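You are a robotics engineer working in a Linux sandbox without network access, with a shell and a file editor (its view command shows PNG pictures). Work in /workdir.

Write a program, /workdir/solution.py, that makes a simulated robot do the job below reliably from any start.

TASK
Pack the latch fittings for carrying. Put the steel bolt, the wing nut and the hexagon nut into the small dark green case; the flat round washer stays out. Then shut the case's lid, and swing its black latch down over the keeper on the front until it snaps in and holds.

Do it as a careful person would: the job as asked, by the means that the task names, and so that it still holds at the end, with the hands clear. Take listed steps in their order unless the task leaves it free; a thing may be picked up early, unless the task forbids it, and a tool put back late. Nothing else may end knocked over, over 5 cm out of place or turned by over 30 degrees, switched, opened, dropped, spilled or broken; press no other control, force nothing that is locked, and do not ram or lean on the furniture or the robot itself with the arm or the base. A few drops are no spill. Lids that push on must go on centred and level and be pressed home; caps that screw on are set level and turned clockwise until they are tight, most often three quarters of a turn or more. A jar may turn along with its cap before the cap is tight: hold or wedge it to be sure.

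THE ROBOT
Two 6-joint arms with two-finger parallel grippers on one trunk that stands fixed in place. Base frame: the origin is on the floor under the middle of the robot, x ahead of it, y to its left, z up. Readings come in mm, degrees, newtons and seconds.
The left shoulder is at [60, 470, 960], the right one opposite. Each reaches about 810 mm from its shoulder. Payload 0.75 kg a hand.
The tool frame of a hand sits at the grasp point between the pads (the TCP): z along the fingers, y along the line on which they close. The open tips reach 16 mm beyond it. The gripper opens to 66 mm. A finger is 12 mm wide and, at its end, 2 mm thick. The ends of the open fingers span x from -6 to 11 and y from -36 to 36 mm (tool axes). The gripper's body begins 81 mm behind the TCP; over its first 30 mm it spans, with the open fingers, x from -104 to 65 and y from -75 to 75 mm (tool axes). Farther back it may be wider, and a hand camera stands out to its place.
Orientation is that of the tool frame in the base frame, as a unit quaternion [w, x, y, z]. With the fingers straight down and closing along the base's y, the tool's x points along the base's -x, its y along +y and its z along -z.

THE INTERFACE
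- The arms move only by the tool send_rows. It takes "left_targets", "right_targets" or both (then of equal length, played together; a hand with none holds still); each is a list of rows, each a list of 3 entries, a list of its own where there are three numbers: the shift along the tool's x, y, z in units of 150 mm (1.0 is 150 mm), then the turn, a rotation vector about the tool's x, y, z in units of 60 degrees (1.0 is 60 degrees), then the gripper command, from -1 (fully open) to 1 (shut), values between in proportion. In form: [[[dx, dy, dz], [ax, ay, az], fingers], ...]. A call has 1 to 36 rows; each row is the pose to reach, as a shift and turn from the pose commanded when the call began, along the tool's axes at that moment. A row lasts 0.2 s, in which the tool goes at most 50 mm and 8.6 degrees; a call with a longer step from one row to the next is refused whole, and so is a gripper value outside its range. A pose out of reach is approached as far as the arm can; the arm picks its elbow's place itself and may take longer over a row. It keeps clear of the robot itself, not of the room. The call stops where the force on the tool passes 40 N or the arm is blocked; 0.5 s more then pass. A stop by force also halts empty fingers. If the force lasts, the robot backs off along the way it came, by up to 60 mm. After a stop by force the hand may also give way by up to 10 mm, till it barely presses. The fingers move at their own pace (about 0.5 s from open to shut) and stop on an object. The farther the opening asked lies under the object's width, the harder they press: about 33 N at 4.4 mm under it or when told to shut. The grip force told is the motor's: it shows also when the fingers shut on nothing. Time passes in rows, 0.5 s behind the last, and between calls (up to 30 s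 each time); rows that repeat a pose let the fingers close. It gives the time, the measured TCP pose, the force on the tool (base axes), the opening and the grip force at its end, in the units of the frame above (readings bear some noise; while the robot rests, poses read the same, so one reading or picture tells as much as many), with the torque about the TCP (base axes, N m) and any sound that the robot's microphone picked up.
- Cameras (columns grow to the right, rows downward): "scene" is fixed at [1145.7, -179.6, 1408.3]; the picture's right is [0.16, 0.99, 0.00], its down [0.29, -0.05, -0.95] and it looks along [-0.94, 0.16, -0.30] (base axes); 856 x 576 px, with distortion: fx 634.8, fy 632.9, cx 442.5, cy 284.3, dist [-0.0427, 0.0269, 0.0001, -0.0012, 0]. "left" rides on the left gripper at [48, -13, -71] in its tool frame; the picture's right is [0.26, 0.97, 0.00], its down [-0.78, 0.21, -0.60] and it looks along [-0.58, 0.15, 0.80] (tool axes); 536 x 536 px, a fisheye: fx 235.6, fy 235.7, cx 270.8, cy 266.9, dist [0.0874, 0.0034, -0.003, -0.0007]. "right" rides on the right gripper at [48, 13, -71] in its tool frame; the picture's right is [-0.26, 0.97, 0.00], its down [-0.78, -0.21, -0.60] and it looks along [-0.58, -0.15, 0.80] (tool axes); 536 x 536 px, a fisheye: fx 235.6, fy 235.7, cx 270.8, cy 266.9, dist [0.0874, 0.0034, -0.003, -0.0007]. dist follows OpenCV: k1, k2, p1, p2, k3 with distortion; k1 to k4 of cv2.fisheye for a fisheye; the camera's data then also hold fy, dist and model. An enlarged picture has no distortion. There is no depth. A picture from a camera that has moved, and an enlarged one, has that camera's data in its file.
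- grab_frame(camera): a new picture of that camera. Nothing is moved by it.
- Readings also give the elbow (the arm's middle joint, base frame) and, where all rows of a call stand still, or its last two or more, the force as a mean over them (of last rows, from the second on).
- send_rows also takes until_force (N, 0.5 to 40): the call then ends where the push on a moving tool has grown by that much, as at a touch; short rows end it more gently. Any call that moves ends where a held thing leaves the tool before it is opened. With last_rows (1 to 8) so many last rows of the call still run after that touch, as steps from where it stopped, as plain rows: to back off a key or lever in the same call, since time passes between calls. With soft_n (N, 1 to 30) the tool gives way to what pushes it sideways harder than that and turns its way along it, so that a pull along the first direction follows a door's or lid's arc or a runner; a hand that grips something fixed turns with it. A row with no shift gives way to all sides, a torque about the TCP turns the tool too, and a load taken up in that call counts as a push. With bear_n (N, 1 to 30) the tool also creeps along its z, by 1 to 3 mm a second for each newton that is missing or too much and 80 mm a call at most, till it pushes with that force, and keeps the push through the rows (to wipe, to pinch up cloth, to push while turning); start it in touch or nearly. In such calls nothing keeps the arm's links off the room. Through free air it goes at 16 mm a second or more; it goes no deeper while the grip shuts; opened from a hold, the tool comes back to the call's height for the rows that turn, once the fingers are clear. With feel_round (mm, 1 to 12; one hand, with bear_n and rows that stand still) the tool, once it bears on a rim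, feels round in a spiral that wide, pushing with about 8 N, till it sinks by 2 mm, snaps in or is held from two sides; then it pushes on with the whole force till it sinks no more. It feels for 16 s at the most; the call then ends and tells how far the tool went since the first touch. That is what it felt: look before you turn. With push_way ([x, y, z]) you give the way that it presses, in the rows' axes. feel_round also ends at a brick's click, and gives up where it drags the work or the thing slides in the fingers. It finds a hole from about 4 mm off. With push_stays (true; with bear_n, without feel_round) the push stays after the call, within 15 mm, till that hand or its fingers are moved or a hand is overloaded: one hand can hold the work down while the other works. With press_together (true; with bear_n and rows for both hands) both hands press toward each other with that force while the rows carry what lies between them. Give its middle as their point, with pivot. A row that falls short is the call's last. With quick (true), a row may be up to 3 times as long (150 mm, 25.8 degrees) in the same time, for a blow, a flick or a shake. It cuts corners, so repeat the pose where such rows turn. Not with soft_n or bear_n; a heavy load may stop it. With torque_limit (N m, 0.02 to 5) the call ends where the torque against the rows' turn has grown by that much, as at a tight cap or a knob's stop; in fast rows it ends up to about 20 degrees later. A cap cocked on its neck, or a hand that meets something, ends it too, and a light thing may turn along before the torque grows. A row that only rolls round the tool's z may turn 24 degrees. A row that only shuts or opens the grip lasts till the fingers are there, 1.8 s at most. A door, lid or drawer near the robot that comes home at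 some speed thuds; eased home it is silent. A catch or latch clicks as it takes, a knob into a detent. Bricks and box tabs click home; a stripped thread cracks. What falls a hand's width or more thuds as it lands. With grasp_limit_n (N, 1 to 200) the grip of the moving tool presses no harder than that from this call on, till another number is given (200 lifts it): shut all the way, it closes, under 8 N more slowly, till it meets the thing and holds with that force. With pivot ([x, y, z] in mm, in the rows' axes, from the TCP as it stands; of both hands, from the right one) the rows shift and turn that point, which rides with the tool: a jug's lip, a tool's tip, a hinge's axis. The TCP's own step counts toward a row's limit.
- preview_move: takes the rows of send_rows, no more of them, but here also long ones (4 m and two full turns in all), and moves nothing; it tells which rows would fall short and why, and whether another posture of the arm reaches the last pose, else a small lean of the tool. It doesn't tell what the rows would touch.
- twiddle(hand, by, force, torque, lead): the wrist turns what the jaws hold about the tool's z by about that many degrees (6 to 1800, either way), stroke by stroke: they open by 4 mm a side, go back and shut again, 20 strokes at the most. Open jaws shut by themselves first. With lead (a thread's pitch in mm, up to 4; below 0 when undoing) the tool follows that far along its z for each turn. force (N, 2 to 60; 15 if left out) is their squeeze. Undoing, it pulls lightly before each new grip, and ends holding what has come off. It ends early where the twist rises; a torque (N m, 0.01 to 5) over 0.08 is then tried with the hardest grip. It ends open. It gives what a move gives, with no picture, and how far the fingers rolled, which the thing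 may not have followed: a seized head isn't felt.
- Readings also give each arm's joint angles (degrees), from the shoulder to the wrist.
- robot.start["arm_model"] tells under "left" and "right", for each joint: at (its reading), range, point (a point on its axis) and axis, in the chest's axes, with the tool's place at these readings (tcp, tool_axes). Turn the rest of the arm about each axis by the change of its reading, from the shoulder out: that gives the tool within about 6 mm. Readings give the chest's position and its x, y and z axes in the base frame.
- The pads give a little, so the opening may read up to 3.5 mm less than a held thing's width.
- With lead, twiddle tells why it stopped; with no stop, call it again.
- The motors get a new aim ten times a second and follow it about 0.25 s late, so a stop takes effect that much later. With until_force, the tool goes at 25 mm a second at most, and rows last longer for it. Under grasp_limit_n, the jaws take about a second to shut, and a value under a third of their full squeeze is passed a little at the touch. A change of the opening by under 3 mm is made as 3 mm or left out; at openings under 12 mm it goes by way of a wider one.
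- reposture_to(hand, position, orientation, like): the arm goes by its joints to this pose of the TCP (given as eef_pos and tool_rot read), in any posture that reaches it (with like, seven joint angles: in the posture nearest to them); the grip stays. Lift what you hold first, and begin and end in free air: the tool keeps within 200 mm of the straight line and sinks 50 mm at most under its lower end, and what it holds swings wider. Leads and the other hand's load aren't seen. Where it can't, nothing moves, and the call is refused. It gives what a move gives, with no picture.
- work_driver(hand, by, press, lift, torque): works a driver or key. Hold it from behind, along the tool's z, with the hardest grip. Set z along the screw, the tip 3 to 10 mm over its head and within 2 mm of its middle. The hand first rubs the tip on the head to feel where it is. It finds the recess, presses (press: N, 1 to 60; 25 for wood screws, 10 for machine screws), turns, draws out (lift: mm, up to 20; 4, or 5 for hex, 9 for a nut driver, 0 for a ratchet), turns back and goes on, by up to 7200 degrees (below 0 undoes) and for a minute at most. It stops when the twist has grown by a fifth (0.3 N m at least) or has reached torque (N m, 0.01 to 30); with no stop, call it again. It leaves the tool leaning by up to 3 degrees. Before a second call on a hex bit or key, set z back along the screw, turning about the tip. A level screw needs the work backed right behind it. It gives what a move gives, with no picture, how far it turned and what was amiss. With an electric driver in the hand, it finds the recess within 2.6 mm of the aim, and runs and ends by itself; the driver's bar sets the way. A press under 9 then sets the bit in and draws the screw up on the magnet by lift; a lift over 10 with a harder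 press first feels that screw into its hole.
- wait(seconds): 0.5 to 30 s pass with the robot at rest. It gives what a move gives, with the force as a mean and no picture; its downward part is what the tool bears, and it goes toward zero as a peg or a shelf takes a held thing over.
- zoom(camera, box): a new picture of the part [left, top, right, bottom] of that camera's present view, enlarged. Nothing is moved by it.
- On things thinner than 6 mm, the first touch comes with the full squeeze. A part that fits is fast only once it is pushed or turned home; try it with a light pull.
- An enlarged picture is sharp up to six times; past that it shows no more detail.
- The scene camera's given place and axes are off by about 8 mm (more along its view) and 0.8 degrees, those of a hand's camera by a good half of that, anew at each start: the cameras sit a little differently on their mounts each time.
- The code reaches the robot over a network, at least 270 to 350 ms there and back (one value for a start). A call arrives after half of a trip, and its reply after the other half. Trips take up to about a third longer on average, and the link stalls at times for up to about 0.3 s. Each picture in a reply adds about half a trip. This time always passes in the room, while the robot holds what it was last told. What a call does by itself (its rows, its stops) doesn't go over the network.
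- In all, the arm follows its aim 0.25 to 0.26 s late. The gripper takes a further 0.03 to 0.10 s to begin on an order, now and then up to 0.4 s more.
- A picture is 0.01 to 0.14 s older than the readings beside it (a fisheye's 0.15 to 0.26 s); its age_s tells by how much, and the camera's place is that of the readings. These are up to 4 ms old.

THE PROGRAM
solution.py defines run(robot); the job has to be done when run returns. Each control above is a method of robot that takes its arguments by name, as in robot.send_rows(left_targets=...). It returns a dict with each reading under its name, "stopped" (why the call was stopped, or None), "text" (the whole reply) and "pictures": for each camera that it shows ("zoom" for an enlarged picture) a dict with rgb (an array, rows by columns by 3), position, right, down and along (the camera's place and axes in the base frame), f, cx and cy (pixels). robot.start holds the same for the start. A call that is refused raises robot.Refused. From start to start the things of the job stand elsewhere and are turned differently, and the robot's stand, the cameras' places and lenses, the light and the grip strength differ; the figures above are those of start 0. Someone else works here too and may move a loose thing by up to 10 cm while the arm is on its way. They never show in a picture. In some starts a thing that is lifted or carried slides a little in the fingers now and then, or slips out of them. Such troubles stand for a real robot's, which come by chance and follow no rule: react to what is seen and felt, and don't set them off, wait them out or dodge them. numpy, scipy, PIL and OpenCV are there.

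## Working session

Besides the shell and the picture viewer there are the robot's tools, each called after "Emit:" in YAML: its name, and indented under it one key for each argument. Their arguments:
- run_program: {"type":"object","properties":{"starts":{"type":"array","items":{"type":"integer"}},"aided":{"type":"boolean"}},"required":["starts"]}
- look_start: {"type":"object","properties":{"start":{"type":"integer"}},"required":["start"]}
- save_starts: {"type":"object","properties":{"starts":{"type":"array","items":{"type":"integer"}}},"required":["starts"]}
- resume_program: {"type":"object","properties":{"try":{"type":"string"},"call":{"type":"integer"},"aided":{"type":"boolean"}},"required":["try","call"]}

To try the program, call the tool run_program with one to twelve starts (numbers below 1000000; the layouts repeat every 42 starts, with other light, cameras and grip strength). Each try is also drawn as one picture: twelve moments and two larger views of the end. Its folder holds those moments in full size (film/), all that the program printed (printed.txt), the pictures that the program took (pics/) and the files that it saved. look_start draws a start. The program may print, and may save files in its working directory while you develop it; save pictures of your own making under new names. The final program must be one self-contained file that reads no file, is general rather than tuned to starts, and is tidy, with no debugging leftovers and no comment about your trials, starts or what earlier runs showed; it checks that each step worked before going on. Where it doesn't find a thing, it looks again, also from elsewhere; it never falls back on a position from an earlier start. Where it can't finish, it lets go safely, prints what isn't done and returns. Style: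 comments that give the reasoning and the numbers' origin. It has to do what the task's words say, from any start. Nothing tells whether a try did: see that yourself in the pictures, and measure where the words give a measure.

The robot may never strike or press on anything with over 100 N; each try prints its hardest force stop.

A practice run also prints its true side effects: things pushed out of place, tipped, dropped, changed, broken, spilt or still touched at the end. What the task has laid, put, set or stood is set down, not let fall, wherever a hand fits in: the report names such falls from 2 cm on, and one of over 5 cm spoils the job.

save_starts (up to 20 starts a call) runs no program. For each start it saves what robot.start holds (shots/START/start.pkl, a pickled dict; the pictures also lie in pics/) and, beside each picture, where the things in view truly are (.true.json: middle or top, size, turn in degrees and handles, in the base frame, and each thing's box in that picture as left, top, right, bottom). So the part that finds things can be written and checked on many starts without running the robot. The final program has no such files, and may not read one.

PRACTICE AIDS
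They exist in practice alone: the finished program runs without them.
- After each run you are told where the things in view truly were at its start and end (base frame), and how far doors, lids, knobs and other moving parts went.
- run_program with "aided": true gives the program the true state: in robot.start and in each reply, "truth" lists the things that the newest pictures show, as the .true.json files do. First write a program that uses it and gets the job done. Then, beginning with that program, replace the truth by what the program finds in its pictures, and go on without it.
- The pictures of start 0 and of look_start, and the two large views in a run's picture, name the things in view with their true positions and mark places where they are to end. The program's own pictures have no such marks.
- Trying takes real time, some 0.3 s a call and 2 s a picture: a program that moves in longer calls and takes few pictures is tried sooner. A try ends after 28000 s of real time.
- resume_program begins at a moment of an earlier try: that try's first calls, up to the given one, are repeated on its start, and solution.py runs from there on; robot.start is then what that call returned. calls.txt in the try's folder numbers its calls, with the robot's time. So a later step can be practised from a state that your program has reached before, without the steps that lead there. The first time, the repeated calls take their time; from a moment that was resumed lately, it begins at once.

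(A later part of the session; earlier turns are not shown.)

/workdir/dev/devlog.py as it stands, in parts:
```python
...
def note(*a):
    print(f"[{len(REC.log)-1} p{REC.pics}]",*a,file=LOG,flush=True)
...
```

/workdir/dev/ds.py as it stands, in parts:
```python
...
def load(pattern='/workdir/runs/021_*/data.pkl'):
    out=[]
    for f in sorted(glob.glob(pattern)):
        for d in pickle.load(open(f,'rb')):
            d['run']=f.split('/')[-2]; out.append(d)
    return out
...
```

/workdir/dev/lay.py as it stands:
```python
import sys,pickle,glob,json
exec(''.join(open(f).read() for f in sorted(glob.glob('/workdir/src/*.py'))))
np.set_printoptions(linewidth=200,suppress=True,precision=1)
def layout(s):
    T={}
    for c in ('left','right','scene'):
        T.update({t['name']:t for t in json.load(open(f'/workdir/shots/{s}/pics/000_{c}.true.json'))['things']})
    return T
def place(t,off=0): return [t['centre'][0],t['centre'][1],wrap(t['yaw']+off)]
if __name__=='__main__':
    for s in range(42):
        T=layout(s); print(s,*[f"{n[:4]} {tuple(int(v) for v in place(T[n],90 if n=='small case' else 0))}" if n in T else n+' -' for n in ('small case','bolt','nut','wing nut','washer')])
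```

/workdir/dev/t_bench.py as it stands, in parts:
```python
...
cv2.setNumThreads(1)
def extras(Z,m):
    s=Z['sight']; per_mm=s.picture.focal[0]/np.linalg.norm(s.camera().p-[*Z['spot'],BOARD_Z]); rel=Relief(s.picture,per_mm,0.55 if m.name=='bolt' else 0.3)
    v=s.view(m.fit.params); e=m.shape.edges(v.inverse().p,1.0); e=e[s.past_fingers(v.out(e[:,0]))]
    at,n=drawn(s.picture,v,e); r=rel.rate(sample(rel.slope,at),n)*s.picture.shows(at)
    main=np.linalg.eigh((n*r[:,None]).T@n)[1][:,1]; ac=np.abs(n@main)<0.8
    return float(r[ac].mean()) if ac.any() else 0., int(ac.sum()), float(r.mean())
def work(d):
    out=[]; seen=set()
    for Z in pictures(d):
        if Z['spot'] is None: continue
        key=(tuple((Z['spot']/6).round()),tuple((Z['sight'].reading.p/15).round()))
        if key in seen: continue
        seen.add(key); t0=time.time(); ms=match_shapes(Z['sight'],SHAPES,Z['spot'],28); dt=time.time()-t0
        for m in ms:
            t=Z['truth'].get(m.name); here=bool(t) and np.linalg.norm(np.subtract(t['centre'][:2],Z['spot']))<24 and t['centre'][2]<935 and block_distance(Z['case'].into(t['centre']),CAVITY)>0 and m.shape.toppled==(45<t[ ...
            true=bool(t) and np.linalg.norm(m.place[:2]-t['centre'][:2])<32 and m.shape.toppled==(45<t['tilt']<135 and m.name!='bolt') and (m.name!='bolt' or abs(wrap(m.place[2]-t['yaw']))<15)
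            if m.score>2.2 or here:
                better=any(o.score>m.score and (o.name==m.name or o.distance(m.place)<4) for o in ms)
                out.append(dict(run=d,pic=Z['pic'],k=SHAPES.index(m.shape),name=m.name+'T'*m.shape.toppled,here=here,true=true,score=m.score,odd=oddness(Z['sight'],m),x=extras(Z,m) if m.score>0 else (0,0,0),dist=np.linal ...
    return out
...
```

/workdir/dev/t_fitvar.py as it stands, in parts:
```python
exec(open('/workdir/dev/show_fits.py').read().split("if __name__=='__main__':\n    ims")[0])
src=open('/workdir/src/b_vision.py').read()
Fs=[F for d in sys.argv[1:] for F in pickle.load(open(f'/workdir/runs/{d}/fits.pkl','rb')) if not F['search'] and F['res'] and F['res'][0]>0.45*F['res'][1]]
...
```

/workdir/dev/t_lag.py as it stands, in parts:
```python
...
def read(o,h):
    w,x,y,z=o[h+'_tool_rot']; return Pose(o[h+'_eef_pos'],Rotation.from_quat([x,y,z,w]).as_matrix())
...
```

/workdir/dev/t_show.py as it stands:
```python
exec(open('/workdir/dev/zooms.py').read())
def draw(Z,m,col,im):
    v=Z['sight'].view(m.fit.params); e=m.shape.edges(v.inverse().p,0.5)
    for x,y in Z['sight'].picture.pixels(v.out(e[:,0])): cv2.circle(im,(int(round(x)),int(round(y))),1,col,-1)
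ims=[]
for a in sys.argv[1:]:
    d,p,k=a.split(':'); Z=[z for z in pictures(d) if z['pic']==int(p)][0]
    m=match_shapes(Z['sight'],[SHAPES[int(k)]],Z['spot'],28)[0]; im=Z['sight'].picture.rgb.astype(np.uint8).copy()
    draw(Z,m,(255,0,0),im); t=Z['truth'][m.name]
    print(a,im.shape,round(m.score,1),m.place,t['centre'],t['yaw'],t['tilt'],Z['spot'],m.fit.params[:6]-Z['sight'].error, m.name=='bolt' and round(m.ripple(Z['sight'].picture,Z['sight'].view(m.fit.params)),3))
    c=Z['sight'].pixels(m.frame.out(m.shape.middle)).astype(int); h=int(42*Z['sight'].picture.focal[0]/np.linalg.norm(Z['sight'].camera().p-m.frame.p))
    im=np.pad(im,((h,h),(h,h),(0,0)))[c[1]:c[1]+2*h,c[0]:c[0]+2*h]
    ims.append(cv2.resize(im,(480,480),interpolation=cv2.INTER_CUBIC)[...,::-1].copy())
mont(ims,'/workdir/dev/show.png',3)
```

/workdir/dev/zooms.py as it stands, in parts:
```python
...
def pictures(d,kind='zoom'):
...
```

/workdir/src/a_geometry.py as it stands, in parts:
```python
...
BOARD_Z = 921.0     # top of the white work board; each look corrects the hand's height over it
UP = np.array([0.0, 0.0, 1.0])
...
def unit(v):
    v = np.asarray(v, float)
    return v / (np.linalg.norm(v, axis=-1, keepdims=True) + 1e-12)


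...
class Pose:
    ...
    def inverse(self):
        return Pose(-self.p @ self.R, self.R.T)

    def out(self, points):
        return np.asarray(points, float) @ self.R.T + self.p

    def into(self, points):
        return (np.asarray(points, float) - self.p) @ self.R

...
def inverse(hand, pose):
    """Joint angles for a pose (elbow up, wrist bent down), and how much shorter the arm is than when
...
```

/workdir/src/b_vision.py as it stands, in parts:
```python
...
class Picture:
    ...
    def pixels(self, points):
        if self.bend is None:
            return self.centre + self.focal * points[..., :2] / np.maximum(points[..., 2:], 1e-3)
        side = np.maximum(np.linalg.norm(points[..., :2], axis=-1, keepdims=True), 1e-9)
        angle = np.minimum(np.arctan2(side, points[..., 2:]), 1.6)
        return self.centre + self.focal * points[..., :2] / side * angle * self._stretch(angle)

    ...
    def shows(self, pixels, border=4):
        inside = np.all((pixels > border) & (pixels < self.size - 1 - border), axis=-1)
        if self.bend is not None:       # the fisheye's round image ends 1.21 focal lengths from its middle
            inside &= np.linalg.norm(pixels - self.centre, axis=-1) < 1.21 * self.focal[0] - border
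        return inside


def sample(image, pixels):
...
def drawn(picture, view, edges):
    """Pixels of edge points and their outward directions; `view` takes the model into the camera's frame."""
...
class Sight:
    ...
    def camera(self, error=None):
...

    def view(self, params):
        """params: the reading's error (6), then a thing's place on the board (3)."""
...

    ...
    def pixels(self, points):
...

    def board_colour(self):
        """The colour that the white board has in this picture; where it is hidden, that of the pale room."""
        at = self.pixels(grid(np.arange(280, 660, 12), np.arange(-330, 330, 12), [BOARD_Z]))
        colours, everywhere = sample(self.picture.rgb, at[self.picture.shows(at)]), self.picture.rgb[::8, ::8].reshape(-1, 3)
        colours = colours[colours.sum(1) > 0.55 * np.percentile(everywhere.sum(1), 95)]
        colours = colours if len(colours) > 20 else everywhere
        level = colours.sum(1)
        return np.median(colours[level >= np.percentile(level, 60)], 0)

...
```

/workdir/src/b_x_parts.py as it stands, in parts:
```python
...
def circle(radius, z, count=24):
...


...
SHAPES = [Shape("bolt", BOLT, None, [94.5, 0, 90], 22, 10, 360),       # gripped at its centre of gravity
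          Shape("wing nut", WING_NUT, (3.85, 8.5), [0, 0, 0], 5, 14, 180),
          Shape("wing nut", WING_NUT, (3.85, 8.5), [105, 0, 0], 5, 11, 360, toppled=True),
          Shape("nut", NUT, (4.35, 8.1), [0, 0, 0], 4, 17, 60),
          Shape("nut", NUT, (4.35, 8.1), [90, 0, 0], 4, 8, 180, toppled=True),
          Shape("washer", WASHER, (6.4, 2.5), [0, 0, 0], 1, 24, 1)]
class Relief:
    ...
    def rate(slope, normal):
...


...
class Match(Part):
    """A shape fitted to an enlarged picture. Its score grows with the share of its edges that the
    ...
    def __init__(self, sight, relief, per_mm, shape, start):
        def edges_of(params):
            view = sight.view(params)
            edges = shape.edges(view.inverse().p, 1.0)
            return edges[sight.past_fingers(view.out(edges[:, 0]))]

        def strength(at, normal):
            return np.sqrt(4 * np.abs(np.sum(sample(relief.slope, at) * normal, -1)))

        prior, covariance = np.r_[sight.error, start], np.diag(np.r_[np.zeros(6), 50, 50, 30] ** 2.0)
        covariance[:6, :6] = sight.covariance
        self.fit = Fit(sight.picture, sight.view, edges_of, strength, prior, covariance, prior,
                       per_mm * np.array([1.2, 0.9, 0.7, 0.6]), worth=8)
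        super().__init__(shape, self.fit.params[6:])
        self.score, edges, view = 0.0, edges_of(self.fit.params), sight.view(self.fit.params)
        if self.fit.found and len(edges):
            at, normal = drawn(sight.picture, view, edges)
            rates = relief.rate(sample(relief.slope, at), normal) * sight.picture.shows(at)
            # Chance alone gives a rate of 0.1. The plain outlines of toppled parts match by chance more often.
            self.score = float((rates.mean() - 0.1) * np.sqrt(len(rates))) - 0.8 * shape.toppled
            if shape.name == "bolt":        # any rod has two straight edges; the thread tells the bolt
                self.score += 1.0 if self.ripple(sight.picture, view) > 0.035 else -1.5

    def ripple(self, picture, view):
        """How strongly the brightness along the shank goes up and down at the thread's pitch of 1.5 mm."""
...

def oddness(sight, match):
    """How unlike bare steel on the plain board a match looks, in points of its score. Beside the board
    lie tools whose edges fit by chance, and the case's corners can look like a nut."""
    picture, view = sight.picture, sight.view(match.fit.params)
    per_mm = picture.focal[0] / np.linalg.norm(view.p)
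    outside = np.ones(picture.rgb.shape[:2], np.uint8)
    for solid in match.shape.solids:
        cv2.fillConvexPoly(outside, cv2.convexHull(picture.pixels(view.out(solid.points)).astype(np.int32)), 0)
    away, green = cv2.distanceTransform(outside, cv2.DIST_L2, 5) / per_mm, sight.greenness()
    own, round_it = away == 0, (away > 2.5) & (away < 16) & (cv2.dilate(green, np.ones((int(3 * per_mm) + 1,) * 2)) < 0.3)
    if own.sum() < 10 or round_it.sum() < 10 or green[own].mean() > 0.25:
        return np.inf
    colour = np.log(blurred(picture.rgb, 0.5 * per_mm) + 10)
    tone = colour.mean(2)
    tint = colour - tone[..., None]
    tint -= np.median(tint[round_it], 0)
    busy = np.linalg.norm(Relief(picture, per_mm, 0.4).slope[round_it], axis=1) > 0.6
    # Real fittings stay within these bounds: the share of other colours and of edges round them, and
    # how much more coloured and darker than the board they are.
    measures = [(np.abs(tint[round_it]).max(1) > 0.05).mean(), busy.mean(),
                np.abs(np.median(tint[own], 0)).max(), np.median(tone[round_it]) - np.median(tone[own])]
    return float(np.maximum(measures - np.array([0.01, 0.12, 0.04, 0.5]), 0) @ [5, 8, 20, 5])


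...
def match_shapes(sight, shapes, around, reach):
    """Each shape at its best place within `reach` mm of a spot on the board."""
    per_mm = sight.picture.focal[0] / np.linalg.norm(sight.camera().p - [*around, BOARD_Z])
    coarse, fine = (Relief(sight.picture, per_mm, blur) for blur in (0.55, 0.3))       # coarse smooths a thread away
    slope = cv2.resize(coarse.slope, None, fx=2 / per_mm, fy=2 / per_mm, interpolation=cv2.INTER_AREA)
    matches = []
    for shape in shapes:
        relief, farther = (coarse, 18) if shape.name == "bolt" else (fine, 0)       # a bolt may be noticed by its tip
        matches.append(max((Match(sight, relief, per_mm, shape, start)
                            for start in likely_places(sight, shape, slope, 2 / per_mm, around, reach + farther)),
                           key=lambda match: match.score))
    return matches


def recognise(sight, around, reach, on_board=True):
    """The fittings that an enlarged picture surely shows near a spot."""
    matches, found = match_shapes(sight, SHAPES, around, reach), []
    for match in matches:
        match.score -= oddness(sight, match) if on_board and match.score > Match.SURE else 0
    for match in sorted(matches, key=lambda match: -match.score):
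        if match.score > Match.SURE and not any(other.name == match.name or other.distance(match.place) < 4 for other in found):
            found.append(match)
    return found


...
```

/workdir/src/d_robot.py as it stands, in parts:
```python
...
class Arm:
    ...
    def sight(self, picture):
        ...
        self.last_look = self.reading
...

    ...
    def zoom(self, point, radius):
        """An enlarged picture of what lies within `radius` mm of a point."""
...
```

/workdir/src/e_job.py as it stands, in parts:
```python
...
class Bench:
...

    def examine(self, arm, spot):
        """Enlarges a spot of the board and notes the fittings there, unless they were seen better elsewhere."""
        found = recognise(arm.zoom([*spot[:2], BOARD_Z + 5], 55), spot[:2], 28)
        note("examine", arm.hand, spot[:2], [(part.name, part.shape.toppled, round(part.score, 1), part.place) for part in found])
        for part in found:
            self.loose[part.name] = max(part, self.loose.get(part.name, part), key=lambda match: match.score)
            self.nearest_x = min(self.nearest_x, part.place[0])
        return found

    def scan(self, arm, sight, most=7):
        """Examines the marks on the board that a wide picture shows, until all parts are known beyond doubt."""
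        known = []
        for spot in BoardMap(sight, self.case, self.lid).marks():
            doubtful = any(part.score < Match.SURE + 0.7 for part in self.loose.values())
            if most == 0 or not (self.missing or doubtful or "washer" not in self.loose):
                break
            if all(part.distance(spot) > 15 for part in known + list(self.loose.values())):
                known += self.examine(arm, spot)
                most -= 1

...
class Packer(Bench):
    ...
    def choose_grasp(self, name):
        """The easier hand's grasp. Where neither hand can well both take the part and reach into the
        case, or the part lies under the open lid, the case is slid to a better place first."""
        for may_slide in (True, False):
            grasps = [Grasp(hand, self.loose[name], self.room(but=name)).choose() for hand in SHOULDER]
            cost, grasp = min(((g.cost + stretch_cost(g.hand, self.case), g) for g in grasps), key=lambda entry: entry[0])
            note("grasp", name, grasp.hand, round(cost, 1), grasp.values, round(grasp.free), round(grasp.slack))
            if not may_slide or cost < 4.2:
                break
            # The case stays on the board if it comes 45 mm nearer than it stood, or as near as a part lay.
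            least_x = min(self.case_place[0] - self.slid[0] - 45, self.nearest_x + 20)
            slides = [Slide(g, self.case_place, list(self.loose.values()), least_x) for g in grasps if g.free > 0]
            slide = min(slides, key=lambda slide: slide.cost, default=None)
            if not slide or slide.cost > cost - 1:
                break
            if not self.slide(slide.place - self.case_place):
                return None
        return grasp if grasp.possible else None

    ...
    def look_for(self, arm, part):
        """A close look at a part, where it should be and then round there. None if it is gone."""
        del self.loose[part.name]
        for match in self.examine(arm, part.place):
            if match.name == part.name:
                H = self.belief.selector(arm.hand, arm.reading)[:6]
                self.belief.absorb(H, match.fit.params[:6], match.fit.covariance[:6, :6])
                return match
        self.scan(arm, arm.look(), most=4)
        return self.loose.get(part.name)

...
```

```bash
cat /tmp/bash_jobs.1000/a415506396bb/stdout /tmp/bash_jobs.1000/a415506396bb/stderr
```

```text
time 1.5994974349016025 here 128
WRONG 032_start38:40:0 bolt d256 0.0-0.9 across 0.00 n0 all 0.00
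T 032_start41:9:0 bolt d645 1.7-0.4 across 0.07 n103 all 0.31
WRONG 032_start38:29:0 bolt d611 3.0-0.6 across 0.15 n68 all 0.41
T 031_start1:23:3 nut d181 2.6-0.0 across 0.35 n46 all 0.40
T 032_start35:19:1 wing nut d148 3.1-0.0 across 0.36 n58 all 0.32
T 032_start41:6:3 nut d617 3.2-0.0 across 0.28 n67 all 0.36
T 031_start1:41:3 nut d154 3.4-0.2 across 0.35 n87 all 0.40
T 031_start22:22:1 wing nut d142 3.3-0.0 across 0.37 n88 all 0.33
T 032_start40:21:1 wing nut d142 3.4-0.0 across 0.32 n70 all 0.32
T 032_start38:15:0 bolt d362 3.4-0.0 across 0.14 n100 all 0.26
T 032_start41:16:0 bolt d340 3.4-0.0 across 0.10 n99 all 0.26
T 031_start21:42:3 nut d173 3.5-0.0 across 0.26 n70 all 0.39
T 032_start8:5:3 nut d582 3.5-0.0 across 0.27 n68 all 0.39
T 032_start34:23:3 nut d156 3.6-0.0 across 0.38 n87 all 0.42
T 032_start21:21:0 bolt d465 3.7-0.0 across 0.29 n68 all 0.45
T 031_start32:38:3 nut d145 3.7-0.0 across 0.44 n73 all 0.43
T 032_start21:13:0 bolt d474 3.7-0.0 across 0.29 n68 all 0.45
T 032_start40:23:1 wing nut d141 3.7-0.0 across 0.39 n68 all 0.34
T 032_start13:6:5 washer d397 3.7-0.0 across 0.37 n74 all 0.40
T 031_start21:22:0 bolt d470 3.9-0.0 across 0.28 n68 all 0.47
T 032_start41:14:3 nut d357 3.9-0.0 across 0.51 n41 all 0.45
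F 031_start22:122:0 bolt d185 4.3-0.0 across 0.17 n59 all 0.31
F 032_start22:26:0 bolt d147 4.7-1.0 across 0.07 n99 all 0.34
F 032_start34:42:0 bolt d151 6.1-2.4 across 0.52 n103 all 0.60
F 032_start35:113:0 bolt d490 4.1-0.4 across 0.15 n78 all 0.29
F 031_start22:137:0 bolt d149 4.9-1.4 across 0.11 n80 all 0.38
F 032_start35:119:1 wing nut d533 3.9-0.5 across 0.02 n58 all 0.36
F 032_start40:6:4 nutT d589 4.4-1.0 across 0.05 n29 all 0.53
F 032_start34:39:4 nutT d562 4.4-1.1 across 0.16 n30 all 0.53
F 032_start34:44:4 nutT d133 4.7-1.4 across 0.13 n30 all 0.56
F 032_start33:34:4 nutT d623 3.3-0.2 across 0.01 n30 all 0.44
F 032_start40:42:4 nutT d516 3.3-0.1 across 0.02 n31 all 0.44
F 032_start34:34:0 bolt d495 4.5-1.4 across 0.16 n81 all 0.32
F 032_start33:4:4 nutT d628 3.3-0.1 across 0.02 n30 all 0.44
F 032_start13:16:1 wing nut d737 3.1-0.0 across 0.21 n71 all 0.31
F 032_start33:14:0 bolt d474 4.2-1.1 across 0.14 n80 all 0.30
F 031_start32:22:0 bolt d497 4.0-1.0 across 0.10 n80 all 0.29
F 032_start13:4:3 nut d535 3.0-0.0 across 0.25 n51 all 0.37
F 031_start32:16:0 bolt d499 3.9-0.9 across 0.13 n79 all 0.28
F 032_start41:17:0 bolt d349 3.0-0.0 across 0.13 n121 all 0.23
F 032_start35:110:4 nutT d346 3.0-0.0 across 0.04 n29 all 0.42
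F 032_start35:22:5 washer d509 4.1-1.1 across 0.45 n15 all 0.43
F 032_start33:32:0 bolt d466 4.1-1.1 across 0.12 n80 all 0.29
F 031_start22:40:0 bolt d421 4.1-1.2 across 0.14 n69 all 0.31
F 032_start35:26:0 bolt d481 3.8-0.9 across 0.13 n81 all 0.28
F 031_start21:54:3 nut d270 3.5-0.7 across 0.09 n17 all 0.59
F 032_start13:17:0 bolt d445 4.6-1.7 across 0.17 n86 all 0.33
F 032_start34:5:4 nutT d568 4.0-1.1 across 0.06 n28 all 0.51
F 031_start22:133:0 bolt d524 4.5-1.8 across 0.15 n111 all 0.32
F 031_start22:117:0 bolt d424 4.0-1.2 across 0.14 n69 all 0.30
F 031_start21:16:4 nutT d715 2.9-0.1 across 0.02 n30 all 0.41
F 031_start22:71:0 bolt d520 4.5-1.7 across 0.15 n111 all 0.32
F 032_start13:27:0 bolt d460 4.3-1.5 across 0.18 n82 all 0.31
F 031_start32:52:4 nutT d546 3.4-0.8 across 0.04 n32 all 0.45
F 032_start34:38:1 wing nut d534 3.1-0.4 across 0.22 n93 all 0.31
F 031_start32:9:4 nutT d534 3.4-0.7 across 0.04 n32 all 0.45
F 032_start35:53:0 bolt d535 4.2-1.5 across 0.35 n128 all 0.47
F 032_start22:33:0 bolt d414 4.0-1.4 across 0.12 n112 all 0.29
F 032_start22:36:0 bolt d512 4.1-1.6 across 0.11 n110 all 0.30
F 031_start22:146:0 bolt d522 4.3-1.7 across 0.13 n110 all 0.31
F 032_start40:41:4 nutT d556 2.9-0.3 across 0.05 n14 all 0.56
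F 031_start22:57:0 bolt d521 4.1-1.6 across 0.13 n111 all 0.30
F 032_start21:22:4 nutT d707 2.7-0.2 across 0.05 n31 all 0.39
F 031_start22:113:0 bolt d498 4.4-1.9 across 0.13 n111 all 0.32
bolt across pct [0.1, 0.13, 0.31]
washer across pct [0.37, 0.45, 0.61]
nut across pct [0.22, 0.27, 0.44]
wing nut across pct [0.32, 0.37, 0.46]

real	10m17.420s
user	18m46.481s
sys	1m9.865s
```

```bash
cd /workdir && python dev/t_show.py 031_start22:122:0 032_start22:26:0 032_start34:42:0 032_start35:113:0 032_start34:34:0 032_start38:15:0 032_start41:16:0 031_start1:23:3 032_start21:21:0 && python -c "
import cv2; im=cv2.imread('dev/show.png'); cv2.imwrite('dev/show.png',cv2.resize(im,None,fx=0.7,fy=0.7,interpolation=cv2.INTER_AREA))"
```

```text
031_start22:122:0 (536, 536, 3) 4.3 [639.2 291.8 182.3] [363.0, 8.0, 934.0] 174.0 0 [643.5 265. ] [ 0.1 -0.2  0.7  0.1  0.3  0. ] 0.067
032_start22:26:0 (536, 536, 3) 4.7 [689.1 275.1 181.1] [418.0, -10.0, 934.0] -8.0 0 [675.7 228. ] [ 0.  -0.1  0.6  0.  -0.1 -0. ] 0.056
032_start34:42:0 (536, 536, 3) 6.1 [ 699.4 -263.9  276.7] [474.0, 19.0, 931.0] -9.0 119 [ 671.6 -251.5] [-0.1  0.1  1.5 -0.  -0.  -0. ] 0.002
032_start35:113:0 (536, 536, 3) 4.1 [520.8 364.6 183.2] [406.0, 10.0, 934.0] 2.0 0 [568.5 370. ] [-0.1 -0.2  0.4  0.1 -0.   0. ] 0.035
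032_start34:34:0 (536, 536, 3) 4.5 [561.2 353.3 183.3] [474.0, 19.0, 931.0] -9.0 119 [603. 358.] [ 0.1 -0.3  0.4  0.1 -0.1 -0. ] 0.051
032_start38:15:0 (536, 536, 3) 3.4 [327.  222.5 305.1] [326.0, 214.0, 930.0] -55.0 0 [342. 199.] [ 0.8 -0.4 -1.6 -0.1 -0.2 -0.1] 0.091
032_start41:16:0 (536, 536, 3) 3.4 [301.5 244.7 352.2] [312.0, 235.0, 930.0] -8.0 0 [292.5 242.5] [-0.4  0.4  1.9  0.3  0.1  0.1] 0.059
031_start1:23:3 (536, 536, 3) 2.6 [419.1 152.6  -0.1] [422.0, 155.0, 925.0] 122.0 0 [411.  155.5] [ 0.1  0.  -1.1 -0.  -0.1  0. ] False
032_start21:21:0 (536, 536, 3) 3.7 [459.3  57.4 334.1] [466.0, 53.0, 930.0] -27.0 0 [453.   53.5] [-0.1  0.   0.4  0.  -0.  -0. ] 0.03
```

View /workdir/dev/show.png

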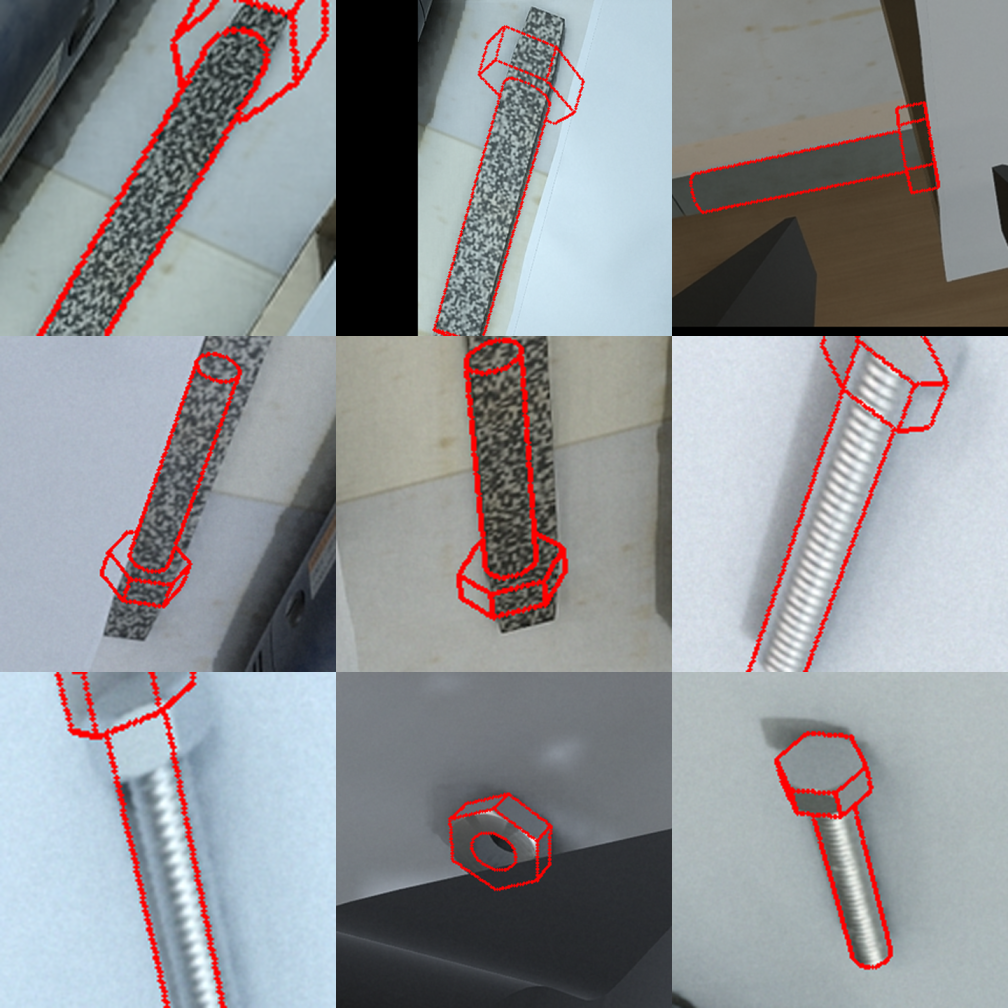

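```bash
cd /workdir && cat > dev/t_axis.py <<'EOF'
exec(open('/workdir/dev/zooms.py').read())
for d in ('032_start38','032_start41'):
  for Z in pictures(d):
    if Z['spot'] is None or Z['pic']>20: continue
    s=Z['sight']; p=s.camera().into([*Z['spot'],926]); c=s.picture
    ring=s.pixels(np.r_[Z['spot'],926]+circle(1,0,12))-s.pixels([*Z['spot'],926]); n=np.linalg.norm(ring,axis=1)
    print(d,Z['pic'],'off-axis',round(np.degrees(np.arccos(p[2]/np.linalg.norm(p)))),c.focal,c.centre,'assumed',round(c.focal[0]/np.linalg.norm(p),1),'true',n.min().round(1),n.max().round(1),s.pixels([*Z['spot'],926]))
EOF
python dev/t_axis.py
```

```text
032_start38 3 off-axis 40 [868. 868.] [ 159.8 1035.8] assumed 2.4 true 3.1 3.9 [256.5 310.6]
032_start38 4 off-axis 11 [1336.4 1336.4] [ 16.1 345.9] assumed 2.1 true 1.1 2.1 [261.8 276.5]
032_start38 5 off-axis 17 [1284.6 1284.6] [260.7 671.6] assumed 2.8 true 2.2 2.9 [268.  285.5]
032_start38 6 off-axis 40 [858.1 858.1] [-421.6  596.1] assumed 1.4 true 1.2 2.3 [225.6 303.2]
032_start38 7 off-axis 43 [771.8 771.8] [-458.5  560.2] assumed 1.2 true 0.9 2.1 [218.4 300.7]
032_start38 8 off-axis 22 [1225.2 1225.2] [633.4 639.3] assumed 2.6 true 2.1 2.9 [294.2 292.1]
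032_start38 9 off-axis 30 [1053.4 1053.4] [883.7 512.1] assumed 2.0 true 1.5 2.7 [305.2 292.4]
032_start38 12 off-axis 36 [930.4 930.4] [-82.8 918.4] assumed 2.4 true 2.7 3.6 [237.7 311.8]
032_start38 13 off-axis 36 [946.2 946.2] [-347.6  682.3] assumed 2.0 true 1.8 3.0 [229.3 305.4]
032_start38 14 off-axis 48 [683.7 683.7] [ 353.2 1077.4] assumed 2.0 true 3.0 4.4 [282.8 320.8]
032_start38 15 off-axis 41 [846.5 846.5] [ 424.3 1027.3] assumed 2.4 true 3.1 3.9 [289.2 313.7]
032_start38 16 off-axis 57 [289.5 289.5] [-84.9 620.6] assumed 0.8 true 1.5 2.8 [ 97.7 207.5]
032_start38 17 off-axis 26 [1149.4 1149.4] [407.1 832.9] assumed 2.8 true 2.7 3.2 [279.6 298.3]
032_start38 18 off-axis 52 [296.5 296.5] [635.7 635.7] assumed 0.5 true 0.6 1.5 [301.4 446.4]
032_start41 3 off-axis 19 [1257.1 1257.1] [166.7 696. ] assumed 2.8 true 2.2 2.9 [266.3 286.5]
032_start41 4 off-axis 15 [1300.3 1300.3] [117.5 590.4] assumed 2.6 true 1.9 2.7 [262.8 283.6]
032_start41 5 off-axis 45 [730.4 730.4] [-125.2  960.6] assumed 1.9 true 2.2 3.7 [227.3 323.2]
032_start41 6 off-axis 45 [729.9 729.9] [-443.5  614.8] assumed 1.2 true 1.0 2.3 [217.1 307.7]
032_start41 7 off-axis 39 [908.1 908.1] [-296.2  834.8] assumed 2.0 true 1.9 3.2 [225.6 314.3]
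032_start41 8 off-axis 50 [602.1 602.1] [-446.4  610.7] assumed 0.9 true 0.8 2.2 [204.6 313. ]
032_start41 9 off-axis 46 [711.7 711.7] [-455.2  590.2] assumed 1.1 true 0.9 2.2 [216.7 306.7]
032_start41 14 off-axis 41 [837.1 837.1] [ 423.4 1030.7] assumed 2.4 true 3.1 4.0 [289.3 314.1]
032_start41 15 off-axis 35 [966.9 966.9] [-349.3  648.8] assumed 2.1 true 1.8 3.1 [233.4 301.9]
032_start41 16 off-axis 50 [629.3 629.3] [ 329.3 1082. ] assumed 1.9 true 3.0 4.5 [280.7 327.3]
032_start41 17 off-axis 42 [837.8 837.8] [ 271.9 1066.8] assumed 2.4 true 3.3 4.2 [271.6 307.9]
032_start41 18 off-axis 48 [664.4 664.4] [-196.9  935. ] assumed 1.8 true 2.5 3.9 [220.  329.4]
032_start41 19 off-axis 42 [834.5 834.5] [867.1 824.1] assumed 1.9 true 2.0 3.4 [316.3 316.3]
032_start41 20 off-axis 44 [780.4 780.4] [-258.1  895.4] assumed 2.0 true 2.4 3.8 [223.8 319.4]
```

```bash
cd /workdir && cp dev/bench.pkl dev/bench0.pkl && python - <<'EOF'
p='src/b_vision.py'; s=open(p).read()
s=s.replace('''    def board_colour(self):''','''    def per_mm(self, point):
        """Pixels to a millimetre at a point of an enlarged picture, which is stretched off the camera's axis."""
        seen = self.camera().into(point)
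        return self.picture.focal[0] * np.linalg.norm(seen) ** 0.5 / max(seen[2], 0.3 * np.linalg.norm(seen)) ** 1.5

    def board_colour(self):''')
open(p,'w').write(s)
p='src/b_x_parts.py'; s=open(p).read()
s=s.replace('''    per_mm = sight.picture.focal[0] / np.linalg.norm(sight.camera().p - [*around, BOARD_Z])
''','''    per_mm = sight.per_mm([*around, BOARD_Z])
''')
s=s.replace('''    picture, view = sight.picture, sight.view(match.fit.params)
    per_mm = picture.focal[0] / np.linalg.norm(view.p)
''','''    picture, view, per_mm = sight.picture, sight.view(match.fit.params), sight.per_mm(match.frame.p)
''')
open(p,'w').write(s)

p='dev/t_bench.py'; s=open(p).read()
s=s.replace("per_mm=s.picture.focal[0]/np.linalg.norm(s.camera().p-[*Z['spot'],BOARD_Z])","per_mm=s.per_mm([*Z['spot'],BOARD_Z])")
s=s.replace("    return float(r[ac].mean()) if ac.any() else 0., int(ac.sum()), float(r.mean())","""    spec=None
    if m.name=='bolt':
        eye=m.shape.frame.into(v.inverse().p); ring=circle(4.7,0,16); along=np.arange(12,51,0.25)
        lines=ring[ring[:,:2]@unit(eye[:2])>2.5][:,None]+along[:,None]*UP
        spec=sample(np.log(s.picture.rgb.mean(2)+10),s.picture.pixels(v.out(m.shape.frame.out(lines))))
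    return float(r[ac].mean()) if ac.any() else 0., int(ac.sum()), float(r.mean()), spec, m.name=='bolt' and m.ripple(s.picture,v)""")
s=s.replace("        if key in seen: continue\n","        if key in seen or (KEEP and d[:3] in ('031','032') and (d,Z['pic']) not in KEEP): continue\n")
s=s.replace("def extras(","KEEP={(r['run'],r['pic']) for r in pickle.load(open('/workdir/dev/bench0.pkl','rb')) if r['here'] or r['score']-r['odd']>2.3}\ndef extras(")
s=s.replace("else (0,0,0)","else (0,0,0,None,0)")
open(p,'w').write(s)
EOF
time python dev/t_bench.py 031 032 | head -70
```

```text
time 1.280089678455941 here 128
WRONG 032_start38:40:0 bolt d256 0.0-0.7 across 0.00 n0 all 0.00
T 031_start1:23:3 nut d181 2.6-0.0 across 0.34 n49 all 0.40
T 032_start40:23:1 wing nut d141 3.0-0.0 across 0.26 n70 all 0.30
T 031_start1:41:3 nut d154 3.4-0.2 across 0.34 n86 all 0.40
T 032_start34:23:3 nut d156 3.3-0.0 across 0.32 n56 all 0.40
T 032_start41:6:3 nut d617 3.4-0.0 across 0.29 n67 all 0.38
T 032_start8:5:3 nut d582 3.6-0.0 across 0.28 n69 all 0.40
T 032_start35:19:1 wing nut d148 3.7-0.0 across 0.42 n57 all 0.35
T 031_start32:38:3 nut d145 3.7-0.0 across 0.44 n72 all 0.43
T 032_start21:21:0 bolt d465 3.7-0.0 across 0.29 n68 all 0.46
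T 032_start21:13:0 bolt d474 3.8-0.0 across 0.29 n68 all 0.46
T 032_start40:21:1 wing nut d142 3.9-0.0 across 0.40 n68 all 0.35
F 032_start13:15:0 bolt d434 5.8-0.3 across 0.17 n87 all 0.40
F 032_start13:16:1 wing nut d737 4.6-0.0 across 0.30 n70 all 0.41
F 031_start22:122:0 bolt d185 5.4-1.1 across 0.12 n66 all 0.40
F 032_start33:32:0 bolt d466 4.7-0.8 across 0.15 n80 all 0.33
F 032_start35:119:4 nutT d533 4.4-0.6 across 0.05 n30 all 0.53
F 032_start35:113:0 bolt d490 4.2-0.4 across 0.15 n78 all 0.30
F 031_start22:141:4 nutT d198 4.2-0.4 across 0.02 n30 all 0.52
F 032_start22:26:0 bolt d147 4.8-1.1 across 0.07 n100 all 0.36
F 032_start33:14:0 bolt d474 4.4-0.8 across 0.15 n80 all 0.31
F 031_start32:16:0 bolt d499 4.2-0.6 across 0.12 n79 all 0.30
F 031_start22:137:0 bolt d149 5.2-1.7 across 0.12 n79 all 0.40
F 032_start34:42:0 bolt d151 5.6-2.2 across 0.47 n89 all 0.58
F 032_start34:39:4 nutT d562 4.5-1.1 across 0.16 n30 all 0.54
F 032_start22:33:0 bolt d414 4.3-1.0 across 0.14 n79 all 0.32
F 032_start13:4:3 nut d535 3.2-0.0 across 0.26 n52 all 0.39
F 032_start35:26:0 bolt d481 4.2-1.0 across 0.08 n80 all 0.30
F 032_start33:34:4 nutT d623 3.3-0.1 across 0.01 n30 all 0.44
F 032_start40:42:4 nutT d516 3.2-0.1 across 0.02 n31 all 0.43
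F 032_start34:5:4 nutT d568 4.3-1.2 across 0.13 n28 all 0.53
F 032_start35:22:5 washer d509 4.2-1.1 across 0.51 n15 all 0.43
F 032_start33:4:4 nutT d628 3.2-0.1 across 0.01 n30 all 0.43
F 032_start13:16:0 bolt d737 3.2-0.1 across 0.09 n36 all 0.43
F 032_start34:34:0 bolt d495 4.3-1.3 across 0.11 n81 all 0.31
F 032_start34:38:1 wing nut d534 3.3-0.2 across 0.25 n93 all 0.32
F 032_start35:97:4 nutT d131 3.0-0.0 across 0.05 n29 all 0.41
F 031_start22:69:0 bolt d490 4.4-1.5 across 0.14 n91 all 0.32
F 032_start21:22:4 nutT d707 3.1-0.2 across 0.02 n30 all 0.43
F 031_start22:71:0 bolt d520 4.5-1.5 across 0.14 n111 all 0.32
F 031_start22:133:0 bolt d524 4.5-1.6 across 0.14 n111 all 0.32
F 031_start22:64:0 bolt d521 4.5-1.6 across 0.15 n111 all 0.32
F 031_start22:40:0 bolt d421 4.1-1.2 across 0.10 n112 all 0.29
F 031_start32:52:4 nutT d546 3.4-0.7 across 0.02 n31 all 0.45
F 031_start21:16:4 nutT d715 2.9-0.2 across 0.03 n30 all 0.41
F 032_start8:39:4 nutT d545 3.9-1.1 across 0.02 n31 all 0.49
F 032_start8:42:4 nutT d576 4.0-1.2 across 0.02 n30 all 0.50
F 031_start22:57:0 bolt d521 4.3-1.5 across 0.12 n111 all 0.31
F 032_start35:53:0 bolt d535 4.3-1.5 across 0.35 n128 all 0.48
F 032_start22:36:0 bolt d512 4.1-1.4 across 0.10 n110 all 0.30
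F 031_start22:117:0 bolt d424 4.0-1.3 across 0.11 n112 all 0.29
F 032_start35:110:4 nutT d346 2.7-0.0 across 0.08 n30 all 0.43
F 031_start32:9:4 nutT d534 3.3-0.6 across 0.06 n31 all 0.44
F 031_start22:113:0 bolt d498 4.4-1.8 across 0.11 n111 all 0.32
F 031_start22:37:0 bolt d493 4.2-1.6 across 0.15 n110 all 0.30
F 032_start35:35:3 nut d149 2.6-0.0 across 0.08 n66 all 0.31
F 032_start40:41:4 nutT d556 2.9-0.4 across 0.05 n14 all 0.56
F 032_start41:14:0 bolt d357 2.5-0.0 across 0.02 n120 all 0.20
bolt across pct [0.07, 0.15, 0.3]
wing nut across pct [0.36, 0.39, 0.47]
nut across pct [0.25, 0.29, 0.44]
washer across pct [0.39, 0.45, 0.62]
real	2m30.482s
user	4m42.239s
sys	0m8.758s
```

```bash
cd /workdir && cat > dev/t_rip.py <<'EOF'
import pickle,numpy as np
R=[r for r in pickle.load(open('/workdir/dev/bench.pkl','rb')) if r['name']=='bolt' and r['x'][3] is not None]
def peak(t):
    t=t-t.mean(1,keepdims=True); P=np.abs(np.fft.rfft(t*np.hanning(t.shape[1]),512))**2; f=np.fft.rfftfreq(512,0.25)
    band=(f>1/1.75)&(f<1/1.3); side=((f>0.3)&(f<0.52))|((f>0.82)&(f<1.04))
    Pm=P.mean(0)
    return np.sqrt(Pm[band].max()/Pm[side].mean()), 1/f[band][Pm[band].argmax()]
for lab,sel in (('T',lambda r:r['true']),('F',lambda r:not r['true'] and r['score']-r['odd']>2.0)):
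    L=sorted([(peak(r['x'][3]),r) for r in R if sel(r)],key=lambda e:e[0][0]*(1 if lab=='T' else -1))
    print(lab,len(L))
    for (p,pitch),r in L[:14]: print('  ',r['run'],r['pic'],f"d{r['dist']:.0f} peak {p:.1f} pitch {pitch:.2f} rip {r['x'][4]:.3f} score {r['score']:.1f}-{r['odd']:.1f}")
EOF
python dev/t_rip.py;  python dev/t_show.py 032_start13:15:0 032_start13:16:1 032_start13:4:3 032_start34:38:1 032_start35:22:5 032_start40:23:1 && python -c "
import cv2; im=cv2.imread('dev/show.png'); cv2.imwrite('dev/show.png',cv2.resize(im,None,fx=0.7,fy=0.7,interpolation=cv2.INTER_AREA))"
```

```text
T 55
   031_start21 18 d503 peak 4.3 pitch 1.51 rip 0.031 score 2.4-0.0
   032_start21 21 d465 peak 4.4 pitch 1.51 rip 0.030 score 3.7-0.0
   032_start21 13 d474 peak 4.4 pitch 1.51 rip 0.027 score 3.8-0.0
   031_start21 13 d466 peak 5.4 pitch 1.52 rip 0.028 score 3.1-0.0
   031_start21 22 d470 peak 5.6 pitch 1.54 rip 0.032 score 3.9-0.0
   031_start21 23 d498 peak 6.4 pitch 1.54 rip 0.031 score 2.5-0.0
   032_start21 14 d499 peak 7.0 pitch 1.49 rip 0.035 score 2.4-0.0
   032_start26 13 d363 peak 7.1 pitch 1.52 rip 0.024 score 5.6-0.0
   032_start19 6 d620 peak 7.2 pitch 1.54 rip 0.036 score 7.0-0.6
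   032_start35 13 d369 peak 7.4 pitch 1.51 rip 0.042 score 5.2-0.0
   032_start41 9 d645 peak 7.4 pitch 1.54 rip 0.038 score 4.7-0.0
   032_start38 7 d660 peak 7.5 pitch 1.52 rip 0.025 score 4.4-0.0
   032_start38 29 d611 peak 7.5 pitch 1.51 rip 0.030 score 4.5-0.0
   032_start38 6 d610 peak 7.6 pitch 1.52 rip 0.032 score 4.6-0.0
F 33
   032_start13 15 d434 peak 26.8 pitch 1.56 rip 0.174 score 5.8-0.3
   032_start41 14 d357 peak 9.4 pitch 1.47 rip 0.046 score 2.5-0.0
   031_start22 117 d424 peak 1.5 pitch 1.73 rip 0.048 score 4.0-1.3
   032_start13 20 d494 peak 1.4 pitch 1.66 rip 0.023 score 4.2-1.8
   032_start22 26 d147 peak 1.4 pitch 1.64 rip 0.059 score 4.8-1.1
   031_start22 40 d421 peak 1.4 pitch 1.73 rip 0.046 score 4.1-1.2
   032_start35 9 d539 peak 1.3 pitch 1.52 rip 0.002 score 4.1-1.6
   032_start38 35 d543 peak 1.2 pitch 1.44 rip 0.002 score 4.0-1.5
   032_start34 34 d495 peak 1.2 pitch 1.68 rip 0.052 score 4.3-1.3
   032_start33 14 d474 peak 1.2 pitch 1.71 rip 0.045 score 4.4-0.8
   031_start22 137 d149 peak 1.1 pitch 1.49 rip 0.060 score 5.2-1.7
   031_start22 113 d498 peak 1.1 pitch 1.73 rip 0.046 score 4.4-1.8
   032_start13 17 d445 peak 1.1 pitch 1.68 rip 0.052 score 3.9-1.9
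   031_start22 146 d522 peak 1.1 pitch 1.71 rip 0.044 score 4.2-1.7
032_start13:15:0 (536, 536, 3) 5.8 [234.6  47.8 146.5] [256.0, 72.0, 930.0] 147.0 0 [253.5  25. ] [-1.4  0.6  3.1 -0.2  0.1  0.1] 0.174
032_start13:16:1 (536, 536, 3) 4.6 [ 204.2 -337.7   18.4] [242.0, -279.0, 931.0] 27.0 0 [ 199.5 -356. ] [ 0.4 -0.   0.3  0.  -0.2 -0.1] False
032_start13:4:3 (536, 536, 3) 3.2 [367.4  92.9  14.3] [352.0, 60.0, 925.0] -42.0 0 [369.  101.5] [ 0.5 -0.2 -0.4 -0.2 -0.1 -0. ] False
032_start34:38:1 (536, 536, 3) 3.3 [410.   78.1  76.9] [494.0, -33.0, 930.0] 75.0 114 [408.   77.5] [ 0.1  0.1  0.2 -0.   0.   0. ] False
032_start35:22:5 (536, 536, 3) 4.2 [680.7 498.1  -3. ] [500.0, -110.0, 922.0] -90.0 0 [634.5 248.5] [-0.4  0.1  0.7 -0.   0.1 -0. ] False
032_start40:23:1 (536, 536, 3) 3.0 [ 493.1 -211.6   83.6] [495.0, -203.0, 931.0] -98.0 0 [ 492.  -210.5] [-1.1 -0.6  2.4 -0.   0.2 -0. ] False
```

View /workdir/dev/show.png

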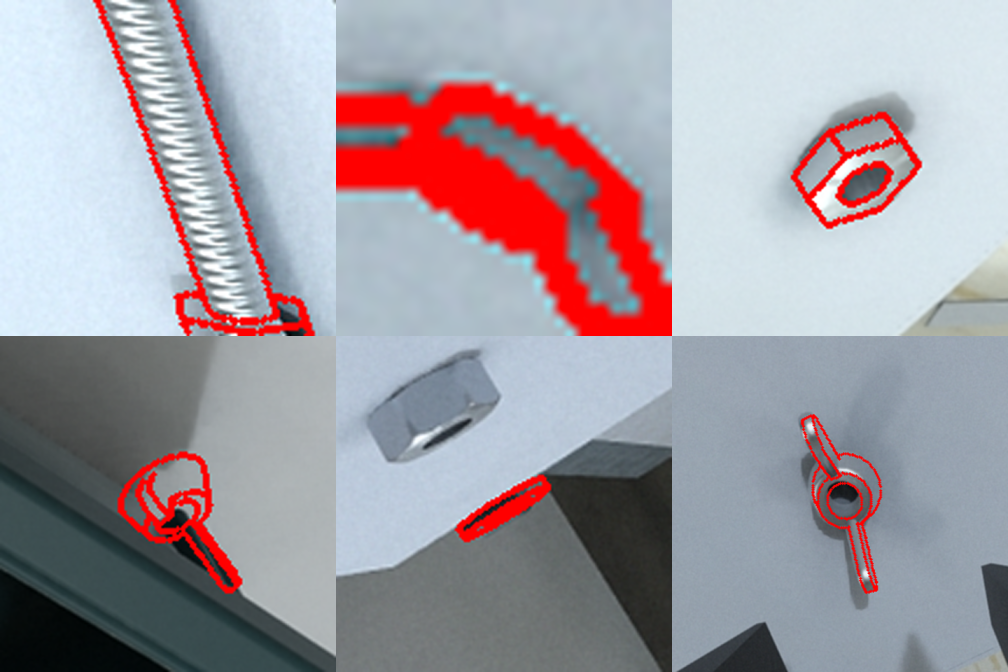

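```bash
cd /workdir && python - <<'EOF'
p='src/b_x_parts.py'; s=open(p).read()
a=s.index("        self.score, edges, view = 0.0"); b=s.index("def oddness(")
s=s[:a]+'''        self.doubt = np.sqrt(np.trace(self.fit.covariance[6:8, 6:8]))      # of its place, in mm
        self.score, edges, view = 0.0, edges_of(self.fit.params), sight.view(self.fit.params)
        if self.fit.found and len(edges):
            at, normal = drawn(sight.picture, view, edges)
            rates = relief.rate(sample(relief.slope, at), normal) * sight.picture.shows(at)
            # Chance alone gives a rate of 0.1. The plain outlines of toppled parts match by chance more often.
            self.score = float((rates.mean() - 0.1) * np.sqrt(len(rates))) - 0.8 * shape.toppled
            if shape.name == "bolt":        # any rod has two straight edges; the thread tells the bolt
                self.score += 1 if self.ripple(sight.picture, view) > 2.5 else -3
            else:                           # a straight edge, such as the board's, bears out one direction only
                crosswise = np.abs(normal @ np.linalg.eigh((normal * rates[:, None]).T @ normal)[1][:, 1]) < 0.8
                self.score -= 12 * max(0.0, 0.22 - rates[crosswise].sum() / max(crosswise.sum(), 1))

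    def ripple(self, picture, view):
        """How far the thread's pitch of 1.5 mm stands out in the spectrum of the brightness along the
        shank: fourfold or more on the bolt, hardly at all on plain or speckled things."""
        eye, ring = self.shape.frame.into(view.inverse().p), circle(4.7, 0, 16)
        facing = ring[np.argsort(-ring[:, :2] @ eye[:2])[:5]]
        lines = facing[:, None] + np.arange(12, 51, 0.25)[:, None] * UP
        tone = sample(np.log(picture.rgb.mean(2) + 10), picture.pixels(view.out(self.shape.frame.out(lines))))
        tone = (tone - tone.mean(1, keepdims=True)) * np.hanning(tone.shape[1])
        power, off = (np.abs(np.fft.rfft(tone, 512)) ** 2).mean(0), np.abs(np.fft.rfftfreq(512, 0.25) - 1 / 1.5)
        return np.sqrt(power[off < 0.1].max() / (power[(off > 0.15) & (off < 0.37)].mean() + 1e-9))


'''+s[b:]
a=s.index("def recognise("); b=s.index("    for match in sorted(matches")
s=s[:a]+'''def recognise(sight, around, reach, expected=None, on_board=True):
    """The fittings that an enlarged picture surely shows near a spot. A shape that is expected there
    needs less proof."""
    matches, found = match_shapes(sight, SHAPES, around, reach), []
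    for match in matches:
        match.score += 0.8 * (match.shape is expected)
        match.score -= oddness(sight, match) if on_board and match.score > Match.SURE else 0
'''+s[b:]
open(p,'w').write(s)

p='src/e_job.py'; s=open(p).read()
a=s.index("    def examine(self"); b=s.index("    def scan(self")
s=s[:a]+'''    def examine(self, arm, spot, expected=None):
        """Enlarges a spot of the board and notes the fittings there. Of two sightings of one fitting the
        more exact one holds; if they are far apart, the surer one."""
        found = recognise(arm.zoom([*spot[:2], BOARD_Z + 5], 62), spot[:2], 28, expected)
        note("examine", arm.hand, spot[:2], [(part.name, part.shape.toppled, round(part.score, 1), part.place, round(part.doubt)) for part in found])
        for part in found:
            earlier = self.loose.setdefault(part.name, part)
            same = np.linalg.norm((part.place - earlier.place)[:2]) < 90
            if part.doubt < earlier.doubt if same else part.score > earlier.score:
                self.loose[part.name] = part
            self.nearest_x = min(self.nearest_x, part.place[0] + 2 * part.doubt)
        return found

'''+s[b:]
s=s.replace("for match in self.examine(arm, part.place):","for match in self.examine(arm, part.place, part.shape):")
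s=s.replace("self.nearest_x + 20)","self.nearest_x + 10)")
open(p,'w').write(s)
EOF
sed -i "s/,m.name=='bolt' and m.ripple(s.picture,v)//" dev/t_bench.py; time python dev/t_bench.py 031 032 | head -50
```

```text
time 1.2727110644420945 here 128
WRONG 032_start38:40:0 bolt d256 0.0-0.7 across 0.00 n0 all 0.00
T 031_start1:23:3 nut d181 2.6-0.0 across 0.34 n49 all 0.40
T 032_start40:23:1 wing nut d141 3.0-0.0 across 0.26 n70 all 0.30
T 031_start1:41:3 nut d154 3.4-0.2 across 0.34 n86 all 0.40
T 032_start34:23:3 nut d156 3.3-0.0 across 0.32 n56 all 0.40
T 032_start41:6:3 nut d617 3.4-0.0 across 0.29 n67 all 0.38
T 032_start8:5:3 nut d582 3.6-0.0 across 0.28 n69 all 0.40
T 032_start35:19:1 wing nut d148 3.7-0.0 across 0.42 n57 all 0.35
T 031_start32:38:3 nut d145 3.7-0.0 across 0.44 n72 all 0.43
T 032_start40:21:1 wing nut d142 3.9-0.0 across 0.40 n68 all 0.35
F 032_start13:15:0 bolt d434 5.8-0.3 across 0.17 n87 all 0.40
F 032_start13:16:1 wing nut d737 4.6-0.0 across 0.30 n70 all 0.41
F 032_start13:4:3 nut d535 3.2-0.0 across 0.26 n52 all 0.39
F 032_start35:22:5 washer d509 4.2-1.1 across 0.51 n15 all 0.43
F 032_start34:38:1 wing nut d534 3.3-0.2 across 0.25 n93 all 0.32
F 032_start34:39:4 nutT d562 3.8-1.1 across 0.16 n30 all 0.54
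wing nut across pct [0.36, 0.39, 0.47]
nut across pct [0.25, 0.29, 0.44]
bolt across pct [0.07, 0.14, 0.3]
washer across pct [0.39, 0.45, 0.62]
real	2m31.019s
user	4m42.316s
sys	0m8.920s
```

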